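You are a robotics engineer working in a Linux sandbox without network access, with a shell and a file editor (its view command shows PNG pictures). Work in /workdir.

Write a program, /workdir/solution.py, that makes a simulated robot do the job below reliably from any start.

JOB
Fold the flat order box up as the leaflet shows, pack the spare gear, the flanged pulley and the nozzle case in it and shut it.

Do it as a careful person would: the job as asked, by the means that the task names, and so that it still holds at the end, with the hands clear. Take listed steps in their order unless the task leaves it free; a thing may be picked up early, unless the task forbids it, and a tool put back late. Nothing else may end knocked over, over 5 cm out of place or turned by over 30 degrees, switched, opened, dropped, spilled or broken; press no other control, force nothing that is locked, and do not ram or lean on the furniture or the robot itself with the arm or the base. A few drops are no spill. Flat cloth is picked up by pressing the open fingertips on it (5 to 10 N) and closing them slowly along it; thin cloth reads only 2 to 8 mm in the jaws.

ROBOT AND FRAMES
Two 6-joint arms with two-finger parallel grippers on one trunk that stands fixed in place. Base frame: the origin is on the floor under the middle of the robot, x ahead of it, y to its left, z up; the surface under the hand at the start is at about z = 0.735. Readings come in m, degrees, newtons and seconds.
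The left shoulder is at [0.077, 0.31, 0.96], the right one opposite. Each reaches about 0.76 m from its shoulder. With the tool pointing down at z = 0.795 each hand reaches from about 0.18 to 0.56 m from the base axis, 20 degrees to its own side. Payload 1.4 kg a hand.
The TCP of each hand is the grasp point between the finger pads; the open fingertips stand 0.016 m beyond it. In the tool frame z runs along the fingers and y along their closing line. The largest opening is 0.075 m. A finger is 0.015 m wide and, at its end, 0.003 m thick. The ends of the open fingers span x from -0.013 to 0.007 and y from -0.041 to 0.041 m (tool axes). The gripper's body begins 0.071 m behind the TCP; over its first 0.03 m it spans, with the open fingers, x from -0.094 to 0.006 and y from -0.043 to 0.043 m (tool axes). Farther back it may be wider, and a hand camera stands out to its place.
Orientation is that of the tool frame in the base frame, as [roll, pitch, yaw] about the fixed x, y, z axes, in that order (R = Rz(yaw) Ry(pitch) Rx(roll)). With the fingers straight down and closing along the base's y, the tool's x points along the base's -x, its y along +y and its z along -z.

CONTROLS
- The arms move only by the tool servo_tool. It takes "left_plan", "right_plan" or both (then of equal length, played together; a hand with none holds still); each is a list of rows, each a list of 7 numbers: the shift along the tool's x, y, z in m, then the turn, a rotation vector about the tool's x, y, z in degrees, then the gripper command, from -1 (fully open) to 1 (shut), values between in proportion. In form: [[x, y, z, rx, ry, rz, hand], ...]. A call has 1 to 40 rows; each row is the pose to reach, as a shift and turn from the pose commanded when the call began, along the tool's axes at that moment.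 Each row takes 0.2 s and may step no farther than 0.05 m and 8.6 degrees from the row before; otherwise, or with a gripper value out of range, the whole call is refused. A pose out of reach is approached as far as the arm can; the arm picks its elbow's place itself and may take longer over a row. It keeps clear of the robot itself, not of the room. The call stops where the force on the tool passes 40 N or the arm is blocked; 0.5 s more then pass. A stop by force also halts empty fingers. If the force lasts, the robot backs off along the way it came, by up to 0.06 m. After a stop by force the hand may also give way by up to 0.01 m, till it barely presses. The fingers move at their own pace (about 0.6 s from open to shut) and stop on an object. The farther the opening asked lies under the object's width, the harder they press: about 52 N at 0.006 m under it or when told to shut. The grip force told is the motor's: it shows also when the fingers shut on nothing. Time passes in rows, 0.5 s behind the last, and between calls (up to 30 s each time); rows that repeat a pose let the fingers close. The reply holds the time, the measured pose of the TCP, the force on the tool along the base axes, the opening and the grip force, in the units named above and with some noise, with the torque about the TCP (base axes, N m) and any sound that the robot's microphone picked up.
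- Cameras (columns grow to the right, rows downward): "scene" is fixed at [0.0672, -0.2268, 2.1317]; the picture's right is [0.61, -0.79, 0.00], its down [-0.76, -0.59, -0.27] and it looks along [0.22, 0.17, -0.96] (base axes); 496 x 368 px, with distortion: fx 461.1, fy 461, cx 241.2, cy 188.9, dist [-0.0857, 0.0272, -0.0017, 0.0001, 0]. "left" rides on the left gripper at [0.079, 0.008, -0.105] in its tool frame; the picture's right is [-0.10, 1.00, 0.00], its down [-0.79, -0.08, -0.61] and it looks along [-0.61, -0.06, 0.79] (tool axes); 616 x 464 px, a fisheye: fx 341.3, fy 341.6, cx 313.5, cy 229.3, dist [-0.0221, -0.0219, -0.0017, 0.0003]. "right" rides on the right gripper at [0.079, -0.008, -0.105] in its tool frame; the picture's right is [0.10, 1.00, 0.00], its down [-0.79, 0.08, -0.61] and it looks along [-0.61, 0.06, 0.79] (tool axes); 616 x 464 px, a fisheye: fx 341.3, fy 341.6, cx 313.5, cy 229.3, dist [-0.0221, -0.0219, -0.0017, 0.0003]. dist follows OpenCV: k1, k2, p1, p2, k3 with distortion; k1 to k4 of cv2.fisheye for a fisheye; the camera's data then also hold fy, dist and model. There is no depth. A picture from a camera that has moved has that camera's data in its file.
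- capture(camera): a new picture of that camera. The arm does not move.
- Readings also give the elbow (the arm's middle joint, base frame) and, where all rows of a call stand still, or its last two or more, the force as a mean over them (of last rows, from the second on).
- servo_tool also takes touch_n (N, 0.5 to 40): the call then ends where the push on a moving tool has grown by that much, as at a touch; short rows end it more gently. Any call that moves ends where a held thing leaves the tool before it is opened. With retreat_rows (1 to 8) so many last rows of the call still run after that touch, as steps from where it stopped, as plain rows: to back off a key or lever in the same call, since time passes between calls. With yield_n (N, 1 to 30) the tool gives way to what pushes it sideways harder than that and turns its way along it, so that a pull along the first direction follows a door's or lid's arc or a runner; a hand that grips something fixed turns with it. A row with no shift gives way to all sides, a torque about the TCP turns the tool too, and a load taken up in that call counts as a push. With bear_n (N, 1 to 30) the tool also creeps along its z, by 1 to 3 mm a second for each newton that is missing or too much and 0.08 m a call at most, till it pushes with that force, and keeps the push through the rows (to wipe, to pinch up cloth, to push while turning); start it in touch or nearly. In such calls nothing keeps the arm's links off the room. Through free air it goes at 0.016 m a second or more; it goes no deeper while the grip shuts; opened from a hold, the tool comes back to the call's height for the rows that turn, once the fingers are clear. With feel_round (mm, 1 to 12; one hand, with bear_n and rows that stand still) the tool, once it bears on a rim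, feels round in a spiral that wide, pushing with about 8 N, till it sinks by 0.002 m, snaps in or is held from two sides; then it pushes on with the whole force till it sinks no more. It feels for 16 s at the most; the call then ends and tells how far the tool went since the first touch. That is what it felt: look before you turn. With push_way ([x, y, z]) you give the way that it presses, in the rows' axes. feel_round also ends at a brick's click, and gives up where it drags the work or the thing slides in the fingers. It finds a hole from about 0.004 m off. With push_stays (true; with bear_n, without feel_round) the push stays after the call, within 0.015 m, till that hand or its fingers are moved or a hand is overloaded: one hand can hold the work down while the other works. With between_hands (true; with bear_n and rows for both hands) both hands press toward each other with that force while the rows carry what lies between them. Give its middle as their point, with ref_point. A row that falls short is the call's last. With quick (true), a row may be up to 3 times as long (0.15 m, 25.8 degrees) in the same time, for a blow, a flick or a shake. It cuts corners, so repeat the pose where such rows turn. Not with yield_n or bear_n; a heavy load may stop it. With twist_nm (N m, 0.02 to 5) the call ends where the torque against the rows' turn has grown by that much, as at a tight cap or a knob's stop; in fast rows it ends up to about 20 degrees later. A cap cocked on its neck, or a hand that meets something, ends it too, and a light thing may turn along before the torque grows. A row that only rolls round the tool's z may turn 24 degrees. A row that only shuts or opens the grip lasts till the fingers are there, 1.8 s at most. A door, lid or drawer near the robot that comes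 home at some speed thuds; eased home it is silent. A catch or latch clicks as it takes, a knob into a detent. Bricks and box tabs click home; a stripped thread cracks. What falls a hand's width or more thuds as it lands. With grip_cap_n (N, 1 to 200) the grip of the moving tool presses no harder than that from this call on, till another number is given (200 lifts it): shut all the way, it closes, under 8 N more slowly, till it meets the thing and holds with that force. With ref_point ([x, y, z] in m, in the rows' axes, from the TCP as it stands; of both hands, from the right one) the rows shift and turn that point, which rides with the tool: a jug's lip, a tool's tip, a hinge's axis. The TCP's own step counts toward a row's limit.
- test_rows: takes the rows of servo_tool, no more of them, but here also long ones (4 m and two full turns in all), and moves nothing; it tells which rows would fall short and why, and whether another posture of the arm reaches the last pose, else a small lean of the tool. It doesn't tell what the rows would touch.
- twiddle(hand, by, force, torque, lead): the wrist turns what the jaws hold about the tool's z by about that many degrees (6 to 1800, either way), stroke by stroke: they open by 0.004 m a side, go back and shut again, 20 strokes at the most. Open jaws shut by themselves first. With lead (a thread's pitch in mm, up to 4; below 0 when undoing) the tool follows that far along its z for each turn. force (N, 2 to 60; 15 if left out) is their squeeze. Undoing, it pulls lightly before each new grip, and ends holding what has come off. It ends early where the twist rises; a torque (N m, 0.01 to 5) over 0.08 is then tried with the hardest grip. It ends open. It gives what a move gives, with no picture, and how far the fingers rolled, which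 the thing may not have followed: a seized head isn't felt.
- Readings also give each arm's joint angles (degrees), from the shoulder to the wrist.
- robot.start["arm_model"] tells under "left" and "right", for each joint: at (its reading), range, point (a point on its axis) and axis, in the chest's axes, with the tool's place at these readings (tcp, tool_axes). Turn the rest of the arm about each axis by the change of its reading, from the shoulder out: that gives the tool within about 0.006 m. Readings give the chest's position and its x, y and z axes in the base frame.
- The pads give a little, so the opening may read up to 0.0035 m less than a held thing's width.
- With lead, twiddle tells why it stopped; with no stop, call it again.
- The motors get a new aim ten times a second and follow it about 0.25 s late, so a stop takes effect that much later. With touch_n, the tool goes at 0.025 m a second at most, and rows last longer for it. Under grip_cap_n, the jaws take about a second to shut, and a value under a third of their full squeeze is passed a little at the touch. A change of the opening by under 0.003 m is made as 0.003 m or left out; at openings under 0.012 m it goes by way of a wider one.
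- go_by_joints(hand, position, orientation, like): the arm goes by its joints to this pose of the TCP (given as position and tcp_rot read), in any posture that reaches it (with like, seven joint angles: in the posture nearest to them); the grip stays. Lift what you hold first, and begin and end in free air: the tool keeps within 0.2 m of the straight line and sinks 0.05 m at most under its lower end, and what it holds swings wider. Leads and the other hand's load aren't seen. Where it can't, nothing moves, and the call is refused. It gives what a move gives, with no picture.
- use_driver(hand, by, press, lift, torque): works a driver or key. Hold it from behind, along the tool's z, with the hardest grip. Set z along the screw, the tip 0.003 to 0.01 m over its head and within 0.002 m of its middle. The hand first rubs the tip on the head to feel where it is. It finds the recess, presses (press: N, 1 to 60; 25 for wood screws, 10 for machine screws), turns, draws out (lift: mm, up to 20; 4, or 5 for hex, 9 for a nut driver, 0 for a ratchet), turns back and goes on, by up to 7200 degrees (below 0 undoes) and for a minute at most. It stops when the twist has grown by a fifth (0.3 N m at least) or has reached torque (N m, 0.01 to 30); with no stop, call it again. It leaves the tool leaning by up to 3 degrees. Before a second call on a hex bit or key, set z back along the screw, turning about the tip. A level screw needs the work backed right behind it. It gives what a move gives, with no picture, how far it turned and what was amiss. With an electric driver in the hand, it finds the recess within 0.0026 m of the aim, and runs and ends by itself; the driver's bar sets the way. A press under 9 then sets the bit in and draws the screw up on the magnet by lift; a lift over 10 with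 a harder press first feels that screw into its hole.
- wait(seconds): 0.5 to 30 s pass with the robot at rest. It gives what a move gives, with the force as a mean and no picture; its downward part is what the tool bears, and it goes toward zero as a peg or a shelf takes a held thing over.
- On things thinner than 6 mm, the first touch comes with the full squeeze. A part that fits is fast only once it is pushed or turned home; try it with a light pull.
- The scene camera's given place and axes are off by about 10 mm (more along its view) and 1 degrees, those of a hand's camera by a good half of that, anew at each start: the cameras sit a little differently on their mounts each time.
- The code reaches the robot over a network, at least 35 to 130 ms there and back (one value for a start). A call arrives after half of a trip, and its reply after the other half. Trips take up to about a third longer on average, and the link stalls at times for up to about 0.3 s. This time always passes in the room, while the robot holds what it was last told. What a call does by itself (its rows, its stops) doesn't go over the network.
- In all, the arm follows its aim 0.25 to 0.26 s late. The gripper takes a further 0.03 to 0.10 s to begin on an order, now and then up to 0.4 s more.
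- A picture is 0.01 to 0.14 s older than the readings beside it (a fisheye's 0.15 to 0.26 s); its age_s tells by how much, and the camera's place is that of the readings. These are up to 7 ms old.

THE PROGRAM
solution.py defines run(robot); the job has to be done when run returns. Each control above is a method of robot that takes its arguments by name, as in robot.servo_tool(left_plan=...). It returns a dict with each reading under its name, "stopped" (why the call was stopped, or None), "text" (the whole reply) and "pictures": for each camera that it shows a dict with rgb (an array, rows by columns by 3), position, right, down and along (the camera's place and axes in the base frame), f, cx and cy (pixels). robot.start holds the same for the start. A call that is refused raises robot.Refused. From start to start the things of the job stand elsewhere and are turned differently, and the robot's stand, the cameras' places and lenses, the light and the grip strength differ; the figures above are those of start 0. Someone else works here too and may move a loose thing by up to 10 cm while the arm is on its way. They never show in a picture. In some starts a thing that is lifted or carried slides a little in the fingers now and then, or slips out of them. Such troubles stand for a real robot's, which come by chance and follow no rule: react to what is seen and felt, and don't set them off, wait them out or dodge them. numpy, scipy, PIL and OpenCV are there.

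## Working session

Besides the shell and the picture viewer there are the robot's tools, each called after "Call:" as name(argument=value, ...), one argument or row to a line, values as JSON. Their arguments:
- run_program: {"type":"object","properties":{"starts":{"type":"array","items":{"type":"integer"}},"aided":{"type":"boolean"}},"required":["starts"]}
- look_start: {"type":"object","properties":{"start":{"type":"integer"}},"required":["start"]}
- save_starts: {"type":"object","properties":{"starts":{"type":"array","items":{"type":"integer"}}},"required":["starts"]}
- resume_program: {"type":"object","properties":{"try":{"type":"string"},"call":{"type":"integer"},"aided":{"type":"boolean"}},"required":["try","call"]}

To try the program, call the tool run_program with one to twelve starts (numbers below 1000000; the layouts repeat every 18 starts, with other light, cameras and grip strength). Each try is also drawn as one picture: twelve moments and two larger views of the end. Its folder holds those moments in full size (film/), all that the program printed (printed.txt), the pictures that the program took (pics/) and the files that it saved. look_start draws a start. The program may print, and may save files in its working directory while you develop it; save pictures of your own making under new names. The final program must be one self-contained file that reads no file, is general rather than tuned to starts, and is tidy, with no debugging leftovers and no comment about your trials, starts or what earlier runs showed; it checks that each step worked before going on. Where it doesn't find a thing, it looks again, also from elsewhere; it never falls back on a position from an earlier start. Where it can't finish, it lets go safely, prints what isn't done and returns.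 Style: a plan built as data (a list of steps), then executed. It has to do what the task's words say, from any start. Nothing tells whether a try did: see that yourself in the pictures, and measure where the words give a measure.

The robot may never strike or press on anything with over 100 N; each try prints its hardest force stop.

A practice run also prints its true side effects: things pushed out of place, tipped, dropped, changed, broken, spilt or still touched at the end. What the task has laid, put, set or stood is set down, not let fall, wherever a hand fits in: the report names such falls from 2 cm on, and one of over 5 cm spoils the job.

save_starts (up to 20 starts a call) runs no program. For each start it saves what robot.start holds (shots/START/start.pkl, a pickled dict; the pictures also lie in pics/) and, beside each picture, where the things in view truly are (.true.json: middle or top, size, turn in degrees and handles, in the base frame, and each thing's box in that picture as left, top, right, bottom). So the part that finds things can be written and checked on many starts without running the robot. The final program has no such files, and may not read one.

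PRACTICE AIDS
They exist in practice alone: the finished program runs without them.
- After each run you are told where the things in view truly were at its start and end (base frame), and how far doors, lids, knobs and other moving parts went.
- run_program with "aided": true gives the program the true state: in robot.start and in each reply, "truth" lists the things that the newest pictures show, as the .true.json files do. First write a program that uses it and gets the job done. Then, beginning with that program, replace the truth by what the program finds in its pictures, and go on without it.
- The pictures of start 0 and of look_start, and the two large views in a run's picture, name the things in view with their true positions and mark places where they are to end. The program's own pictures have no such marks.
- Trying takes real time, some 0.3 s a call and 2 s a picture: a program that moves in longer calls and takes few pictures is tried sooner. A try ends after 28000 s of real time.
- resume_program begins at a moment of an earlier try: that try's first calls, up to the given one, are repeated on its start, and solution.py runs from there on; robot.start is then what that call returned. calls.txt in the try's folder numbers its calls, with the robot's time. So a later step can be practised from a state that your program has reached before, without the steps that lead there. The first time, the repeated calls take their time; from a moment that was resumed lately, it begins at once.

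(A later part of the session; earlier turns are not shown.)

```bash
cd /workdir; cat src/4_steps.py | sed -n 330,640p
```

```text
def follow(job, hand, ways, axes):
    """Go through poses one by one, and make up along some axes for what the hand fell behind at the last."""
    bias = np.zeros(3)
    for way, along in zip(ways, axes):
        job.move(hand, way.but(tip=way.tip + bias))
        bias = np.clip(bias + 0.5 * (way.tip - hand.pose()[0]), -0.01, 0.01) * along


def roll_front(job):
    """Stand the front wall up and roll the inner wall over the ears with one finger, then squeeze the two together.

    An inner wall that is already bent far over gives the finger no hold: then the other finger stands the wall up.
    Ears that were dragged along hold the inner wall up: then it is let up a little, so that they spring back.
    """
    hand, out = job.left, 38
    pin_floor(job)
    if rise(job.box, 'top') > 60:
        job.expect(loosen={'front': 8, 'inner': 8})
        job.glance(hand, 'inner', 'front')
    bent_over = rise(job.box, 'top') > 70

    def astride(front, tilt, gap, force, height=35):
        outer = [0, CARD / 2] + height * polar(180 - front) + CARD / 2 * polar(270 - front)
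        return front_pose(job.box, outer + gap * polar(tilt), tilt, gap, 20, force)

    def by_inner_wall(front, curl):
        for now, bent in (front - 3, curl - 8), (front + 11, curl + 10), (62, 70), (72, 82), (82, 90):
            point = strip_point(now, bent, out) - [1.25 * (1 + polar(now + bent)[1]), 0]
            levers = point - [0, CARD / 2] - 51 * polar(177 - now), point
            moments = 0.14 * np.clip((bent - curl) / 45, 0, 1), FRONT_MOMENT * max(0, now - front) / 55
            force = np.linalg.solve([[moment_of(lever, axis) for axis in np.eye(2)] for lever in levers], moments)
            yield front_pose(job.box, point, 0, 48, 20, force)

    def by_outer_wall(front, _):
        yield front_pose(job.box, (62 - 50 * polar(front)[0], 35 * polar(front)[1]), 0, 75, 20)
        for now, tilt, gap in (front, 0, 75), (70, 0, 75), (90, 0, 75), (90, 30, 75), (90, 30, 46), (90, 8, 46):
            yield astride(now, tilt, gap, (6 * (now - front) / (90 - front), 0))

    def rising():
        return list((by_outer_wall if bent_over else by_inner_wall)(job.box.angle['front'], rise(job.box, 'top')))

    def rolling(*stages):
        for slope, push, tilt in stages:
            point = [7, 49.5] + out * polar(-slope) + CARD / 2 * polar(90 - slope)
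            yield front_pose(job.box, point, tilt, point[0] + CARD / 2, 20, (2, -push / (1 + bent_over)))

    def squeeze(tilt, gap, push, cap):
        way = front_pose(job.box, (gap - CARD / 2, job.box.local(hand.pose()[0])[2]), tilt, gap, 20, (0, -push))
        job.move(hand, way.but(width=0, rows=6), grip_cap_n=cap)

    job.near(hand, rising()[0].up(0.04 + 0.03 * bent_over))
    first, *ways = *rising(), *rolling(*((5, 5, 0), (15, 8, 0), (30, 9, 0))[2 * bent_over:])
    job.move(hand, first.but(pace=0.015), settle=1)
    with job.bending({'front': (89, 8), 'top': (82, 5), 'inner': (95, 12), 'right side': (88, 3), 'left side': (88, 3),
                      'right front ear': (89, 4), 'left front ear': (89, 4)}):
        follow(job, hand, ways, [0] * len(ways) if bent_over else [1] * 3 + [Z] * len(ways))
        for _ in range(2):
            if job.box.local(hand.pose()[0])[2] > 39:
                job.move(hand, astride(90, 3, 41, (6, -4), 39), astride(90, 24, 43, (6, 0), 39), Way(rows=2))
                follow(job, hand, [astride(90, 8, 42, (6, -3), 39), *rolling((15, 6, 0), (30, 8, 0))], [0, Z, Z])
        follow(job, hand, rolling((45, 7, -2), (60, 5, -4)), [Z, Z])
        for tilt in -4, 2, 6:
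            squeeze(tilt, 13, 2, 200)
            if hand.gap < 0.011:
                break
        squeeze(-3, 10, 16, 11)
        for tilt in -6, 3, -3:
            if job.clicks < 2:
                job.move(hand, Way(force=SLACK), front_pose(job.box, (12, 20), 0, 16, 20).but(rows=4), settle=1)
                squeeze(0, 13, 2, 200)
                squeeze(tilt, 10, 16, 9)
        job.move(hand, Way(force=SLACK), Way(width=0.03, rows=3), hand.way().up(0.08), grip_cap_n=200)
    job.glance(hand, 'front', 'inner')


def seat_tabs(job):
    """Press on the top of the front wall until its tabs click into the floor."""
    hand = job.right
    job.park(job.left)
    job.release(hand)

    def pose(*option):
        return touch_pose(job.box, (0, -72, 52), *option).but(width=0)

    option = job.choose(hand, product((0, 180), (0, 10, 20), (-90, 90)), lambda *o: [pose(*o), pose(*o).up(0.04)],
                        cost=lambda bearing, tilt, roll: 0.3 * tilt)
    job.near(hand, pose(*option).up(0.02))
    if job.box.angle['front'] < 80:
        return
    job.move(hand, pose(*option).up(0.008), settle=2)
    job.move(hand, pose(*option).but(pace=0.004), Way(force=-15 * Z, rows=5), Way(force=-25 * Z, rows=4), Way(rows=2))
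    job.move(hand, Way(force=SLACK), pose(*option).up(0.04))
    job.locked = job.clicks >= 2
    job.expect()
    job.look(hand)


# ---------------------------------------------------------------- the lid

def lid_angles(box):
    return np.array([box.angle[name] for name in ('back', 'lid', 'flap')])


def behind_lid(box, way):
    """A pose drawn back so far that the hand can come down to it behind the standing lid."""
    rear = box.local(box.corners())[:, 1].max() - box.local(way.tip)[1]
    return way.but(tip=way.tip + box.way(Y) * max(0.075, rear * MM + 0.03 + way.width / 2) + Z * 0.04)


def raise_lid(job):
    """Tip the tray to get the lid off the table, pinch the flap and set the creases of the back wall and the lid."""
    left, right, tip = job.left, job.right, 32
    path = ((92, 4, -6), (0, -1.5, 2)), ((23, 74, -14), (0, -1, -6)), ((45, 36, 0), SLACK)
    job.park(right)
    take_wall(job)
    box = job.box
    option = job.choose(right, product((0, 25, 50), (-45, -30, -15, 0), (1, -1)),
                        lambda *o: [tipped(box, flap_pose(box, (0, 0, 15), *o), tip).back(0.04)]
                        + [flap_pose(box, angles, *o) for angles, _ in path],
                        cost=lambda along, lean, flip: 0.1 * abs(lean))
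    entry = tipped(box, flap_pose(box, (0, 0, 12), *option), tip - 2).but(width=0.07, pace=0.01)
    job.travel(right, entry.back(0.045), TABLE + 0.085)
    job.move(left, tipped(box, wall_pose(box), tip).but(spin=4), settle=1)
    job.move(right, entry, Way(width=0, rows=4))
    parts = np.linspace(0, 1, 8)
    with job.bending({'back': (32, 8), 'lid': (35, 8), 'flap': (0, 5)}):
        job.both([tipped(box, wall_pose(box, 5 * part ** 2), tip * (1 - part)) for part in parts],
                 [tipped(box, flap_pose(box, (45 * part, 0, 12 * (1 - part)), *option), (tip - 2) * (1 - part))
                  .but(spin=9, pace=0.04) for part in parts])
        now = (45, 0, 0)
        for angles, force in path:
            job.move(right, *[flap_pose(box, step, *option).but(force=push) for step, push in
                              zip(between(now, angles, 5), between(right.force[:3], box.way(force), 5))])
            now = angles
        job.move(right, Way(width=0.04, rows=3), right.way().up(0.05))
    job.glance(right, 'back', 'lid')


def set_back(job):
    """Push the back wall upright from behind, so that it stays standing steeper."""
    hand = job.right
    take_wall(job)

    def pose(back, lid, tilt, press=0):
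        box = job.box.bent({'back': back, 'lid': lid})
        return Way(box.at([0, 133, -1], 'lid'), attitude(box.yaw - 90, tilt, 90), 0,
                   box.way(np.r_[0, polar(back + 100)]) * press, pace=0.006)

    job.near(hand, behind_lid(job.box, pose(*lid_angles(job.box)[:2], 58)), within=0.02)
    behind, (back, lid, _) = job.box.way(Y), lid_angles(job.box)
    ways = [pose(back + (92 - back) * part, lid + 8 * part, 58 - 8 * part, 5 * part) for part in np.linspace(0, 1, 6)]
    job.move(hand, Way(ways[0].tip + behind * 0.012), settle=1)
    job.both([Way(rows=4), Way(force=behind * 4 - 8 * Z, rows=8)], ways + [Way(rows=6)])
    job.both([Way(force=-8 * Z, rows=4)], [way.but(force=SLACK, pace=0.012) for way in ways[:1:-1]]
             + [behind_lid(job.box, ways[0]).but(pace=0.02)])
    job.expect({'back': (45, 8), 'lid': (lid + 3, 6), 'right back ear': (86, 2), 'left back ear': (86, 2)})
    job.glance(hand, 'back', 'lid')


def fold_wing(job, panel):
    """Pinch a wing of the standing lid from above, lean the lid back from the other arm, and roll the wing over."""
    hand = job.right
    take_wall(job)

    def pose(angle, lean, flip, slope=73):
        box = job.box.bent({'back': min(job.box.angle['back'], slope - job.box.angle['lid'])})
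        axis = box.hinge(panel)[3]
        upward = np.sign(axis @ box.way(Y, 'lid'))
        way = pinch_pose(box, panel, angle, 34 * upward, 28, 0, flip)
        closing = way.rot[:, 1]
        return way.but(rot=frame(closing, turn(closing * flip, lean * upward) @ (-axis * upward)), spin=8)

    def entry(*option):
        return pose(job.box.angle[panel], *option, slope=180).but(width=0.06, pace=0.01)

    option = job.choose(hand, product((0, 8, 15), (1, -1)),
                        lambda *o: [entry(*o).back(0.06), entry(*o)] + [pose(a, *o) for a in range(8, 159, 25)],
                        cost=lambda lean, flip: -0.2 * lean, enough=15)
    job.near(hand, entry(*option).back(0.045), within=0.02)
    job.move(hand, entry(*option), Way(width=0, rows=4))
    job.move(hand, *[pose(angle, *option) for angle in np.linspace(job.box.angle[panel], 158, 13)])
    job.move(hand, *[pose(angle, *option) for angle in np.linspace(158, 93, 6)], Way(width=0.015, rows=3),
             pose(93, *option).up(0.06))
    job.expect({panel: (78, 12)}, loosen={'back': 3, 'lid': 3})
    job.glance(hand, panel)


def nip_wing(job, panel):
    """Push a wing flat against the lid and nip the two together, so that it stays folded past square."""
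    hand = job.right
    take_wall(job)

    def path():
        hinge, flat, normal, _ = job.box.hinge(panel)
        up = job.box.way(Y, 'lid')
        return [Way(hinge + (up * 35 + flat * (out + 5.5) + normal * (high - gap / 2)) * MM,
                    frame(np.cross(up, flat), -up), gap * MM, -push * flat, pace=0.006, rows=2)
                for out, high, gap, push in ((20, 29, 46, 0), (4, 29, 46, 0.5), (-8, 28, 46, 1.7), (-22, 26, 44, 2.6),
                                             (-24, 24, 25, 2.6), (-24, 14, 15, 1.5), (-24, 3, 0, 0))]

    job.near(hand, path()[0].back(0.045), within=0.02)
    ways = path()
    job.move(hand, ways[0].but(pace=0.01), *ways[1:], Way(rows=6))
    job.move(hand, *[way.but(force=SLACK, pace=0.008) for way in ways[-2::-1]], Way(ways[0].tip + Z * 0.055))
    job.expect({panel: (93, 8)}, loosen={'back': 3, 'lid': 3})
    job.glance(hand, panel)


def fold_flap(job):
    """Pinch the flap and bend it over while the lid leans back."""
    hand, path = job.right, (((23, 19, 116), 2.5), ((35, 33, 54), 0))
    take_wall(job)

    def entry(*option):
        return flap_pose(job.box, lid_angles(job.box), *option).but(width=0.06, pace=0.01)

    option = job.choose(hand, product((-25, 0), (-55, -45, -30), (1, -1)),
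                        lambda *o: [entry(*o).back(0.04), flap_pose(job.box, path[0][0], *o),
                                    flap_pose(job.box, path[1][0], *o).back(0.04)],
                        cost=lambda along, lean, flip: 0.1 * abs(lean) + 0.05 * abs(along), enough=15)
    job.near(hand, entry(*option).but(tip=entry(*option).tip + job.box.way(Y, 'flap') * 0.04), within=0.02)
    box, now = job.box, lid_angles(job.box)
    job.move(hand, entry(*option), Way(width=0, rows=4))
    for angles, pull in path:
        job.move(hand, *[flap_pose(box, step, *option).but(force=force) for step, force in zip(
            between(now, angles, 7), between(hand.force[:3], box.way(np.r_[0, polar(42)]) * pull, 7))])
        now = angles
    job.move(hand, Way(width=0.05, rows=4), hand.way().back(0.05), hand.way().back(0.06).up(0.04))
    job.expect({'flap': (54, 10), 'back': (31, 5), 'lid': (34, 6)})
    job.glance(hand, 'lid', 'flap')


def shut_lid(job):
    """The right hand lowers the lid and braces the back wall while the left tucks the flap in."""
    left, right, span = job.left, job.right, 0.07

    def lid_pose(back, lid, press=0, brace=0):
        box = job.box.bent({'back': back, 'lid': lid})
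        tilt = np.interp(back + lid, (100, 150, 160, 180), (50, 43, 38, 33))
        across, pointing = box.way(turn(X, -tilt) @ Y), box.way(turn(X, -tilt) @ -Z)
        return Way(box.at([0, 179.5, 0], 'lid') + across * (span / 2 + 0.001), frame(-across, pointing), span,
                   box.way(Z, 'lid') * press - box.way(Y) * brace, pace=0.006)

    def nudge_pose(y, z, push=0):
        return Way(job.box.at([0, y, z]), attitude(job.box.yaw + 90, 55), 0.04, job.box.way(Y) * push)

    def tuck_pose(angles, out, push=0, clear=0):
        _, y, z = job.box.local(job.box.bent(angles).at([0, 266.3 + out, 0], 'flap'))
        aside, under = (1.5, 13) if out > 39 else (4, 5.5)
        return nudge_pose(y - aside - clear, max(57, z - under), push).but(pace=0.005, rows=2)

    job.release(left)
    job.near(left, nudge_pose(-105, 45), height=TABLE + 0.085)
    job.move(left, nudge_pose(-95, 32), nudge_pose(-81, 32).but(pace=0.005))
    job.near(right, behind_lid(job.box, lid_pose(*lid_angles(job.box)[:2])), height=TABLE + 0.15, within=0.02)
    behind, (back, lid, flap) = job.box.way(Y), lid_angles(job.box)
    job.move(right, Way(lid_pose(back, lid).tip + behind * 0.015), settle=1)
    job.move(right, *[lid_pose(back + (89 - back) * part, lid + (59 - lid) * part ** 2, 2.7 * part)
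                      for part in np.linspace(0, 1, 5)])
    job.move(left, nudge_pose(-125, 40), nudge_pose(-140, 80))
    job.expect({'back': (87, 3), 'lid': (66, 6), 'right back ear': (89, 1), 'left back ear': (89, 1)}, shift=4)
    job.look(left)
    job.move(left, tuck_pose({}, 39.2, clear=12).but(pace=0.015), settle=1)
    for angle, push in (flap + 10, 1.5), (90, 3), (115, 3.5), (135, 5), (105, 1), (65, 0):
        job.both([tuck_pose({'flap': angle}, 39.2, push)], [lid_pose(89, 59, 3 + push / 2, push).but(rows=2)])
    job.move(left, tuck_pose({'flap': 65}, 39.2, clear=15), tuck_pose({'flap': 68}, 26, clear=25).but(pace=0.015))
    job.expect({'flap': (72, 8)}, loosen={'back': 2, 'lid': 4})
    job.look(left)
    ahead = 0.55 * (job.box.angle['back'] + job.box.angle['lid'] - 148)
    job.move(left, tuck_pose({}, 26, clear=8), settle=1)
    for angle, push in (90, 2), (110, 4):
        job.both([tuck_pose({'flap': angle}, 26, push)], [lid_pose(89, 60, 3, push).but(rows=2)])
    with job.bending({'back': (87, 5), 'lid': (91, 8), 'flap': (88, 5)}):
        for lid, angle, press in (74, 108, 4), (79, 105, 5), (82, 104, 5.5):
            job.both([tuck_pose({'back': 86, 'lid': lid + 3, 'flap': angle}, 25, 3.5)],
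                     [lid_pose(89, lid - ahead, press, 3.5).but(rows=3)])
        job.both([nudge_pose(-90, 62).but(pace=0.008)], [lid_pose(89, 82 - ahead, 5).but(rows=3)])
        job.move(right, lid_pose(89, 83, 5).but(pace=0.003), Way(rows=2))
        job.both([nudge_pose(-130, 100)], [Way(force=SLACK), right.way().back(0.07)])
        job.park(right)
    job.glance(left, 'back', 'lid')


def press_lid(job):
    """Press the lid's front edge down until it lies level with the walls."""
    hand = job.left
    job.park(job.right)

    def pose():
        return touch_pose(job.box, (0, -52, 51), 90, 20).but(width=0.05)

    job.near(hand, pose().up(0.045))
    job.move(hand, pose().up(0.025), settle=1)
    job.move(hand, pose().but(force=-2.5 * Z, pace=0.004), Way(rows=2))
    job.move(hand, pose().up(0.05).but(force=SLACK))
    job.expect({'back': (88, 3), 'lid': (92, 5), 'flap': (88, 3)})
    job.glance(hand, 'lid', 'back')
```

```bash
cd /workdir; sed -n 380,491p src/3_see.py; cat src/z_dev.py; cat dev/x_move.py dev/x_drop.py
```

```text
                            1.5 * cv2.filter2D(light, -1, dip))
        near = cv2.GaussianBlur(cv2.dilate(usable * signal / (signal + 0.04), np.ones((7, 7))), (0, 0), 2)
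        maps.append(np.pad((near - cv2.GaussianBlur(near, (0, 0), 14))[1:-1, 1:-1] * usable[1:-1, 1:-1], 1))
    return np.array(maps)


def search_box(view, belief, swing):
    """Look for the box far round its believed place, and turned by up to swing degrees."""
    maps, (eye, axes) = line_maps(view), view.lens(belief.mean[view.errors])
    steps, yaws = np.arange(-133, 134, 7), np.arange(-swing, swing, 3.5)
    shifts = np.float32(np.array(list(product(steps, steps, [0]))) * MM @ axes)[:, None]
    scores = []
    for yaw in yaws:
        middles, halves = visible_edges(Box(belief.mean[BOX] + yaw * np.eye(BOX.stop - BOX.start)[2]), eye)[:2]
        a, b = (project(view.picture, np.float32((ends[::2] - eye) @ axes) + shifts)
                for ends in (middles - halves, middles + halves))
        column, row = np.clip((a + b + 1) / 2, 0, np.array(maps.shape[:0:-1]) - 1).astype(int).T
        scores.append(maps[np.round(heading((b - a).T) / 15).astype(int) % 12, row, column].sum(0))
    scores = np.reshape(scores, (len(yaws), len(steps), len(steps)))
    peaks = np.where(scores == maximum_filter(scores, 5), scores, -np.inf)
    fits = []
    for k, i, j in zip(*np.unravel_index(np.argsort(-peaks, axis=None)[:6], peaks.shape)):
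        place = belief.mean[PLACE] + [steps[i], steps[j], yaws[k]]
        fits.append(fit_box(view, belief.but(PLACE, place, [60, 60, 30]), belief.but(PLACE, place, [8, 8, 3])))
    return max(fits, key=lambda fit: fit.score)


def see_fingertips(view, belief, gap):
    """The belief after measuring where the open fingertips show in their own camera; None if they are not clear."""
    def corners(errors):
        place, axes = view.arm.true_mount(errors)
        return project(view.picture, (np.array([[0.0045, s * (gap / 2 + 0.002), 0] for s in (1, -1)]) - place) @ axes)

    errors, found = belief.mean[view.errors], []
    for column, row in corners(errors).round().astype(int):
        window = view.layers[row - 35:row + 45, column - 40:column + 40]
        tint = cv2.GaussianBlur(window[..., 1], (0, 0), 0.6)
        tint = cv2.resize(tint, None, fx=4, fy=4, interpolation=cv2.INTER_CUBIC)
        labels = cv2.connectedComponents(np.uint8(tint < np.percentile(tint, (3, 60)).mean()))[1]
        rows, columns = np.nonzero(labels == np.bincount(labels[-1], minlength=2)[1:].argmax() + 1)
        if not 24 < rows.min(initial=999) < 260 or window[:rows.min() // 4, :, 3].mean() < 0.97:
            return None
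        if np.ptp(columns[rows < rows.min() + 40]) > 80 or np.ptp(columns[rows < rows.min() + 16]) < 8:
            return None
        found.append([columns[rows < rows.min() + 8].mean() / 4 + column - 40.4, rows.min() / 4 + row - 35.25])
    for _ in range(2):
        slopes = np.zeros((4, len(belief.mean)))
        slopes[:, view.errors] = np.array([(corners(errors + 0.01 * step) - corners(errors)).ravel() * 100
                                           for step in np.eye(len(errors))]).T
        misses = (found - corners(errors)).ravel() + slopes[:, view.errors] @ (errors - belief.mean[view.errors])
        after = belief.fused(slopes, misses)
        errors = after.mean[view.errors]
    surprise = np.sum(np.linalg.solve(belief.root(), after.mean - belief.mean) ** 2)
    return after if surprise + np.sum((found - corners(errors)) ** 2) < 22 else None


# ---------------------------------------------------------------- the parts

@dataclass
class Part:
    """A part's sides and area, the heights between which it is coloured, and a gauge that is over 1 for its colour."""
    length: float
    width: float
    area: float
    heights: tuple
    colour: object


@dataclass
class Sighting:
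    """The point under the middle of a part, and the heading of its longer side."""
    foot: np.ndarray
    yaw: float


PARTS = {
    'spare gear': Part(0.043, 0.043, 14.5e-4, (0, 0.016), lambda red, blue: (red > 1.02) * (blue - 1) / 0.4),
    'flanged pulley': Part(0.044, 0.044, 15.2e-4, (0, 0.017), lambda red, blue: (blue > 0.78) * (1 - red) / 0.33),
    'nozzle case': Part(0.06, 0.038, 22.5e-4, (0.009, 0.017),
                        lambda red, blue: (blue < 1.02) * (red - 1 - 1.3 * (1 - blue)) / 0.3),
}
BOARD = 0.011


def outlines(strength):
    """Rims of patches that hold a strong colour, drawn at several levels, as glare may pale a part's top."""
    for level in 1, 0.7, 0.5, 0.35:
        mask = cv2.morphologyEx(np.uint8(strength > level), cv2.MORPH_OPEN, np.ones((3, 3)))
        mask = cv2.morphologyEx(mask, cv2.MORPH_CLOSE, np.ones((7, 7)))
        for rim in cv2.findContours(mask, cv2.RETR_EXTERNAL, cv2.CHAIN_APPROX_NONE)[0]:
            if len(rim) > 24 and np.mean(strength[cv2.fillPoly(np.zeros_like(mask), [rim], 1) > 0] > 1) > 0.15:
                yield rim[:, 0]


def see_part(view, part):
    """Where a part lies on the table, the board or the box's floor, if the picture shows it."""
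    red, green, blue = np.moveaxis(cv2.GaussianBlur(view.picture['rgb'].astype(np.float32), (0, 0), 1) + 4, 2, 0)
    (eye, axes), found = view.lens(view.arm.errors), [(1.2, None)]
    for rim in outlines(part.colour(red / green, blue / green) * view.free):
        rays = sight_lines(view.picture, rim) @ axes.T
        free, brown = view.sample((rim + 0.5 * (rim - rim.mean(0)))[:, None])[:, 0, 2:].T
        base = TABLE + (CARD * MM / 2 if free @ brown > 0.7 * free.sum() else BOARD)
        if rays[:, 2].max() < -0.3:
            slant = rays[:, :2] / -rays[:, 2:]
            points = np.float32(eye[:2] + slant * (eye[2] - base - np.mean(part.heights)))
            centre, sides, angle = cv2.minAreaRect(points)
            area = part.area + np.ptp(part.heights) * np.linalg.norm(slant.mean(0)) * np.sqrt(part.length * part.width)
            ratio = (cv2.contourArea(cv2.convexHull(points)) + 1e-9) / area
            if 0.27 < centre[0] < 0.68 and abs(centre[1]) < 0.6:
                found.append((max(-np.log(ratio), 1.5 * np.log(ratio)),
                              Sighting(np.r_[centre, base], angle + 90 * (sides[1] > sides[0]))))
    return min(found, key=lambda pair: pair[0])[1]


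# ================================================================ development harness
import pickle,time,traceback
np.set_printoptions(precision=1,suppress=True,linewidth=200)
NAMES={'front':'front wall','top':'wall top','inner':'inner wall','back':'back wall','flap':'lid flap','right wing':'right lid wing','left wing':'left lid wing'}
AB=dict(zip(CREASES,'f t i b l fl rs rfe rbe rw ls lfe lbe lw'.split()))
def truth_state(T):
    n=lambda k:'flat order box '+NAMES.get(k,k); b=T['flat order box']
    return np.r_[np.array(b['centre'][:2])*1e3,b['yaw']%360,[T[n(k)]['now'] if n(k) in T else 0 for k in CREASES]]
def fresh_truth(T,seen):
    t=truth_state(T); ok=np.r_[['flat order box' in seen]*3,['flat order box '+NAMES.get(k,k) in seen for k in CREASES]]
    P=[(k,m,np.array(T['flat order box '+NAMES.get(k,k)]['centre'])) for k,m in(('lid',(0,195.4,1.5)),('flap',(0,285.9,1.5)),('right wing',(106.3,195.3,1.5)),('left wing',(-106.3,195.3,1.5))) if 'flat order box '+NAMES.get(k,k) in seen]
    if P and max(p[2][2] for p in P)>0.75:
        from scipy.optimize import least_squares
        t0=t.copy(); t0[6]=t[6] if ok[6] else min(t[6],33) if t[7]<60 else 88
        def res(x):
            u=t.copy(); u[6:8]=x; b=Box(u); return np.r_[np.concatenate([(b.at(m,k)-c)*1e3 for k,m,c in P]),(x-t0[6:8])*np.where(ok[6:8],0.5,0.1)]
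        t[6:8]=least_squares(res,t0[6:8]).x; ok[6]=ok[7]=True
    return t,ok
I=lambda v:','.join('%d'%round(x) for x in v)
OPT=dict(dry=False,resume=None,verbose=False,stop=None)
class Count:
    def __init__(s,r): s.r=r; s.n=0; s.start=r.start; s.Refused=r.Refused
    def __getattr__(s,k):
        def f(**a):
            s.n+=1; r=getattr(s.r,k)(**a)
            if k=='capture' and JOB: JOB[0].note(r); JOB[0].shot=s.n; JOB[0].cap+=1
            return r
        return f
Base=Job; LAST=[]
Trouble.__init__=lambda s,m: LAST.append(m)
class Dev(Base):
    def __init__(s,robot):
        s.T={}; s.seen=[]; s.looks=[]; s.index=0; s.shown=None; s.shot=0; s.cap=0
        if not OPT['resume']:
            Base.__init__(s,robot); s.note(robot.start)
            if not OPT['dry']: pickle.dump({**robot.start,'pictures':{k:{**v,'rgb':None} for k,v in robot.start['pictures'].items()}},open('start.pkl','wb'))
            return
        d,H,bel,holds,robot.n=pickle.loads(OPT['resume']); s.locked=d['index']>13; s.set_down=set(); s.__dict__.update(d); s.robot=robot; s.reply=robot.start; s.hands={}; s.looks=[]; s.parts={k:v and Sighting(*v) for k,v in s._parts.items()}
        for h in HANDS:
            x=s.hands[h]=Hand.__new__(Hand); x.__dict__.update(H[h][0]); x.arm=Arm.__new__(Arm); x.arm.__dict__.update(H[h][1])
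        s.left,s.right=s.hands['left'],s.hands['right']; s.belief=Belief(); s.belief.__dict__.update(bel); s.holds={s.hands[h]:v for h,v in holds.items()}
        s.cap=2; s.call('wait',seconds=0.5)
        s.pictures={h:robot.capture(camera=h)['pictures'][h] for h in HANDS}; s.gauged=set(s.gauged)
    def mark(s,name):
        d={k:v for k,v in s.__dict__.items() if k not in('robot','hands','left','right','belief','holds','reply','looks','last','pictures','parts')}; d['parts']={}; d['_parts']={k:v and (v.foot,v.yaw) for k,v in s.parts.items()}
        H={h:({k:v for k,v in x.__dict__.items() if k!='arm'},x.arm.__dict__) for h,x in s.hands.items()}
        pickle.dump((d,H,s.belief.__dict__,{h.name:v for h,v in s.holds.items()},s.robot.n),open('ck_%s.pkl'%name,'wb'))
    def note(s,r):
        t=r.get('truth')
        if t:
            if isinstance(t,dict): t=t.get('things',t)
            s.seen=[x['name'] for x in t]
            for x in t: s.T[x['name']]=x
    def call(s,control,**k):
        Base.call(s,control,**k); r=s.reply; s.note(r)
        odd=[l for l in r['text'].split('\n') if not l.startswith(('left_','right_','chest','time','left joints','right joints','stops so far'))]
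        if odd: say('   !!',' | '.join(odd)[:200])
        for h in s.hands.values():
            if h.name+' hand out' in r['text']:
                tcp,rot,pts,_=h.arm.chain(h.q); say('   at q',I(h.q),'tip',I((tcp+rot@TIP)*1e3),'cam',I((tcp+rot@(TIP+BULK[0,:3]))*1e3),'wrist',I((tcp+rot@(TIP+WRIST))*1e3),I(pts[3]*1e3),'other',I(s.other(h).q))
    def changes(s):
        if 'flat order box' not in s.T: return ''
        t=truth_state(s.T); old=s.shown if s.shown is not None else t*0; out=''
        if np.abs(t-old)[:3].max()>1.5: out+='@%s '%I(t[:3]); old[:3]=t[:3]
        for i,k in enumerate(CREASES):
            if abs(t[3+i]-old[3+i])>1.5: out+='%s=%.0f '%(AB[k],t[3+i]); old[3+i]=t[3+i]
        s.shown=old; tl=s.T['flat order box']['tilt']
        return out+('t%d'%tl if tl>1 else '')
    def send(s,plans,**kw):
        try: Base.send(s,plans,**kw)
        finally:
            if not OPT['dry']:
                keep=None if s.shown is None else s.shown.copy()
                if not OPT['verbose']: s.shown=s.__dict__.get('vshown',keep)
                for h in plans:
                    t=h.pose()[0]; b=s.box; (say if OPT['verbose'] else note)('    ',h.name[0],I(b.local(t)),'e',I(b.rot.T@(h.tip-t)*1e3),'F',I(b.rot.T@h.push()),'R',I(s.reply[h.name+'_ft_force']),'w%.0f'%(h.gap*1e3),s.changes())
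                if not OPT['verbose']: s.vshown=None if s.shown is None else s.shown.copy(); s.shown=keep
    def choose(s,hand,options,poses,*a,**k):
        o=Base.choose(s,hand,options,poses,*a,**k); x=s.other(hand); room=min(hand.arm.ease(w.tip,w.rot,x.arm.hull(x.q)) for w in poses(*o))
        (say if OPT['dry'] or OPT['verbose'] or room<3 else note)('   #',hand.name,'%.0f'%room,I(o)); return o
    def recover(s,creases):
        say('  RECOVER',LAST[-1:],s.changes())
        if OPT.get('halt'): raise RuntimeError('halt')
        Base.recover(s,creases)
JOB=[]
_best,_part,_search=best_fit,see_part,search_box
def best_fit(view,belief,earlier):
    fit=_best(view,belief,earlier); s=JOB[0]; hand='left' if view.arm is s.left.arm else 'right'
    s.looks.append(dict(hand=hand,step=s.index,q={h:x.q for h,x in s.hands.items()},force={h:x.force for h,x in s.hands.items()},gap={h:x.gap for h,x in s.hands.items()},mean=belief.mean.copy(),cov=np.float32(belief.cov),earlier=earlier,after=fit.belief.mean.copy(),T=dict(s.T),seen=s.seen,n=s.shot,cap=s.cap))
    m=fit.belief.mean[BOX]; sp=fit.belief.spread(BOX); out=' '.join('%s~%.0f'%(AB[k],m[3+i])+('(%.0f)'%sp[3+i] if sp[3+i]>2.5 else '') for i,k in enumerate(CREASES) if belief.spread(ANGLE[k])>3.5 or abs(m[3+i]-belief.mean[ANGLE[k]])>3)
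    if 'flat order box' in s.T:
        t,ok=fresh_truth(s.T,s.seen); d=m-t; d[2]=wrap(d[2]); out+=' | '+s.changes()+' | E '+I(d[:3])+' '+' '.join('%s%+.0f'%(AB[k],d[3+i]) for i,k in enumerate(CREASES) if ok[3+i] and abs(d[3+i])>3)
    else: out+=' @'+I(m[:3])
    OPT['dry'] or say('  %s%d n%d .%d'%(hand[0],s.shot,fit.lines,fit.share*100),out); return fit
def see_part(view,part):
    r=_part(view,part); s=JOB[0]; name=[k for k in PARTS if PARTS[k] is part][0]; t=s.T.get(name)
    OPT['dry'] or say('  part',name[-6:],r and I(np.r_[r.foot*1e3,r.yaw%180]),t and I(np.r_[np.array(t['centre'][:2])*1e3,t['foot_top_z'][0]*1e3,t['yaw']%180,t['tilt']])); return r
LOG=open('log.txt','w')
FULL=open('full.txt','w')
def note(*a): print(*a,file=FULL,flush=True)
def say(*a): print(*a,file=LOG,flush=True); note(*a)
plain=perform
def perform(job,step,*before):
    if [x is step for x in PLAN].index(True)<job.first: return True
    job.first=0
    job.index=[x is step for x in PLAN].index(True); job.mark('%02d'%job.index); say('%02d %s (call %d, %ds)'%(job.index,step.name,job.robot.n,job.reply['time']),job.changes())
    if job.index==OPT['stop']: raise RuntimeError('stop')
    return plain(job,step,*before)
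def run(robot):
    JOB.clear(); job=Dev(Count(robot)); job.first=job.index; JOB.append(job)
    try:
        say('LEFT',[s.name for s in work(job,PLAN)][:1],job.changes())
    except Exception as e:
        say('TROUBLE',LAST[-1] if isinstance(e,Trouble) else str(e) if isinstance(e,RuntimeError) else ' '.join(l.strip() for l in traceback.format_exc().split('\n') if l.strip(' ~^'))[-420:],job.changes()); OPT['dry'] or robot.capture(camera='scene')
    pickle.dump(job.looks,open('looks.pkl','wb'))
# move the box with the robot before some steps, and forget that
_perform=perform; DONE=set()
def perform(job,step,*before):
    k=[x is step for x in PLAN].index(True); seed=int(job.robot.start['pictures']['left']['rgb'].sum())%100000 if 'SEED' not in globals() else SEED; r=np.random.default_rng(seed)
    steps=STEPS if 'STEPS' in globals() else [r.choice(g) for g in ([1,2,3,4],[5,6,7,8,9],[10,11,12,13,14],[15,16,17,18,19,20],[21,22,24,25,26])]
    if k>=job.first and k in steps and k not in DONE:
        DONE.add(k); here=job.belief.mean[PLACE].copy(); r=np.random.default_rng(seed+k)
        while True:
            d=np.r_[polar(r.uniform(0,360))*r.uniform(50,100),r.uniform(-15,15)]; p=here+d
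            if p[0]>385 and p[1]<(-115 if k<13 else -60): break
        say('  SHIFT before',k,I(d))
        try: job.bring(tuple(p),False)
        except Trouble: say('  (shift: %s)'%LAST[-1]); job.recover(())
        job.park(job.left); job.park(job.right); job.belief.mean[PLACE]=here; say('  SHIFTED',job.changes())
    return _perform(job,step,*before)
# open the fingers part of the way while a part is carried
DROPS={21:0.45,22:0.3,23:0.6}
_travel=Base.travel
def travel(s,hand,way,height,settle=0):
    if s.holds.get(hand)=='part' and s.index in DROPS:
        part=DROPS.pop(s.index); tip=hand.tip+(way.tip-hand.tip)*part; tip[2]=height
        _travel(s,hand,Way(tip,hand.rot),height); s.move(hand,Way(width=min(OPEN,hand.gap+0.012),rows=3)); s.move(hand,Way(width=0,rows=3)); say('  DROPPED at',I(tip*1e3))
    _travel(s,hand,way,height,settle)
Base.travel=travel
```

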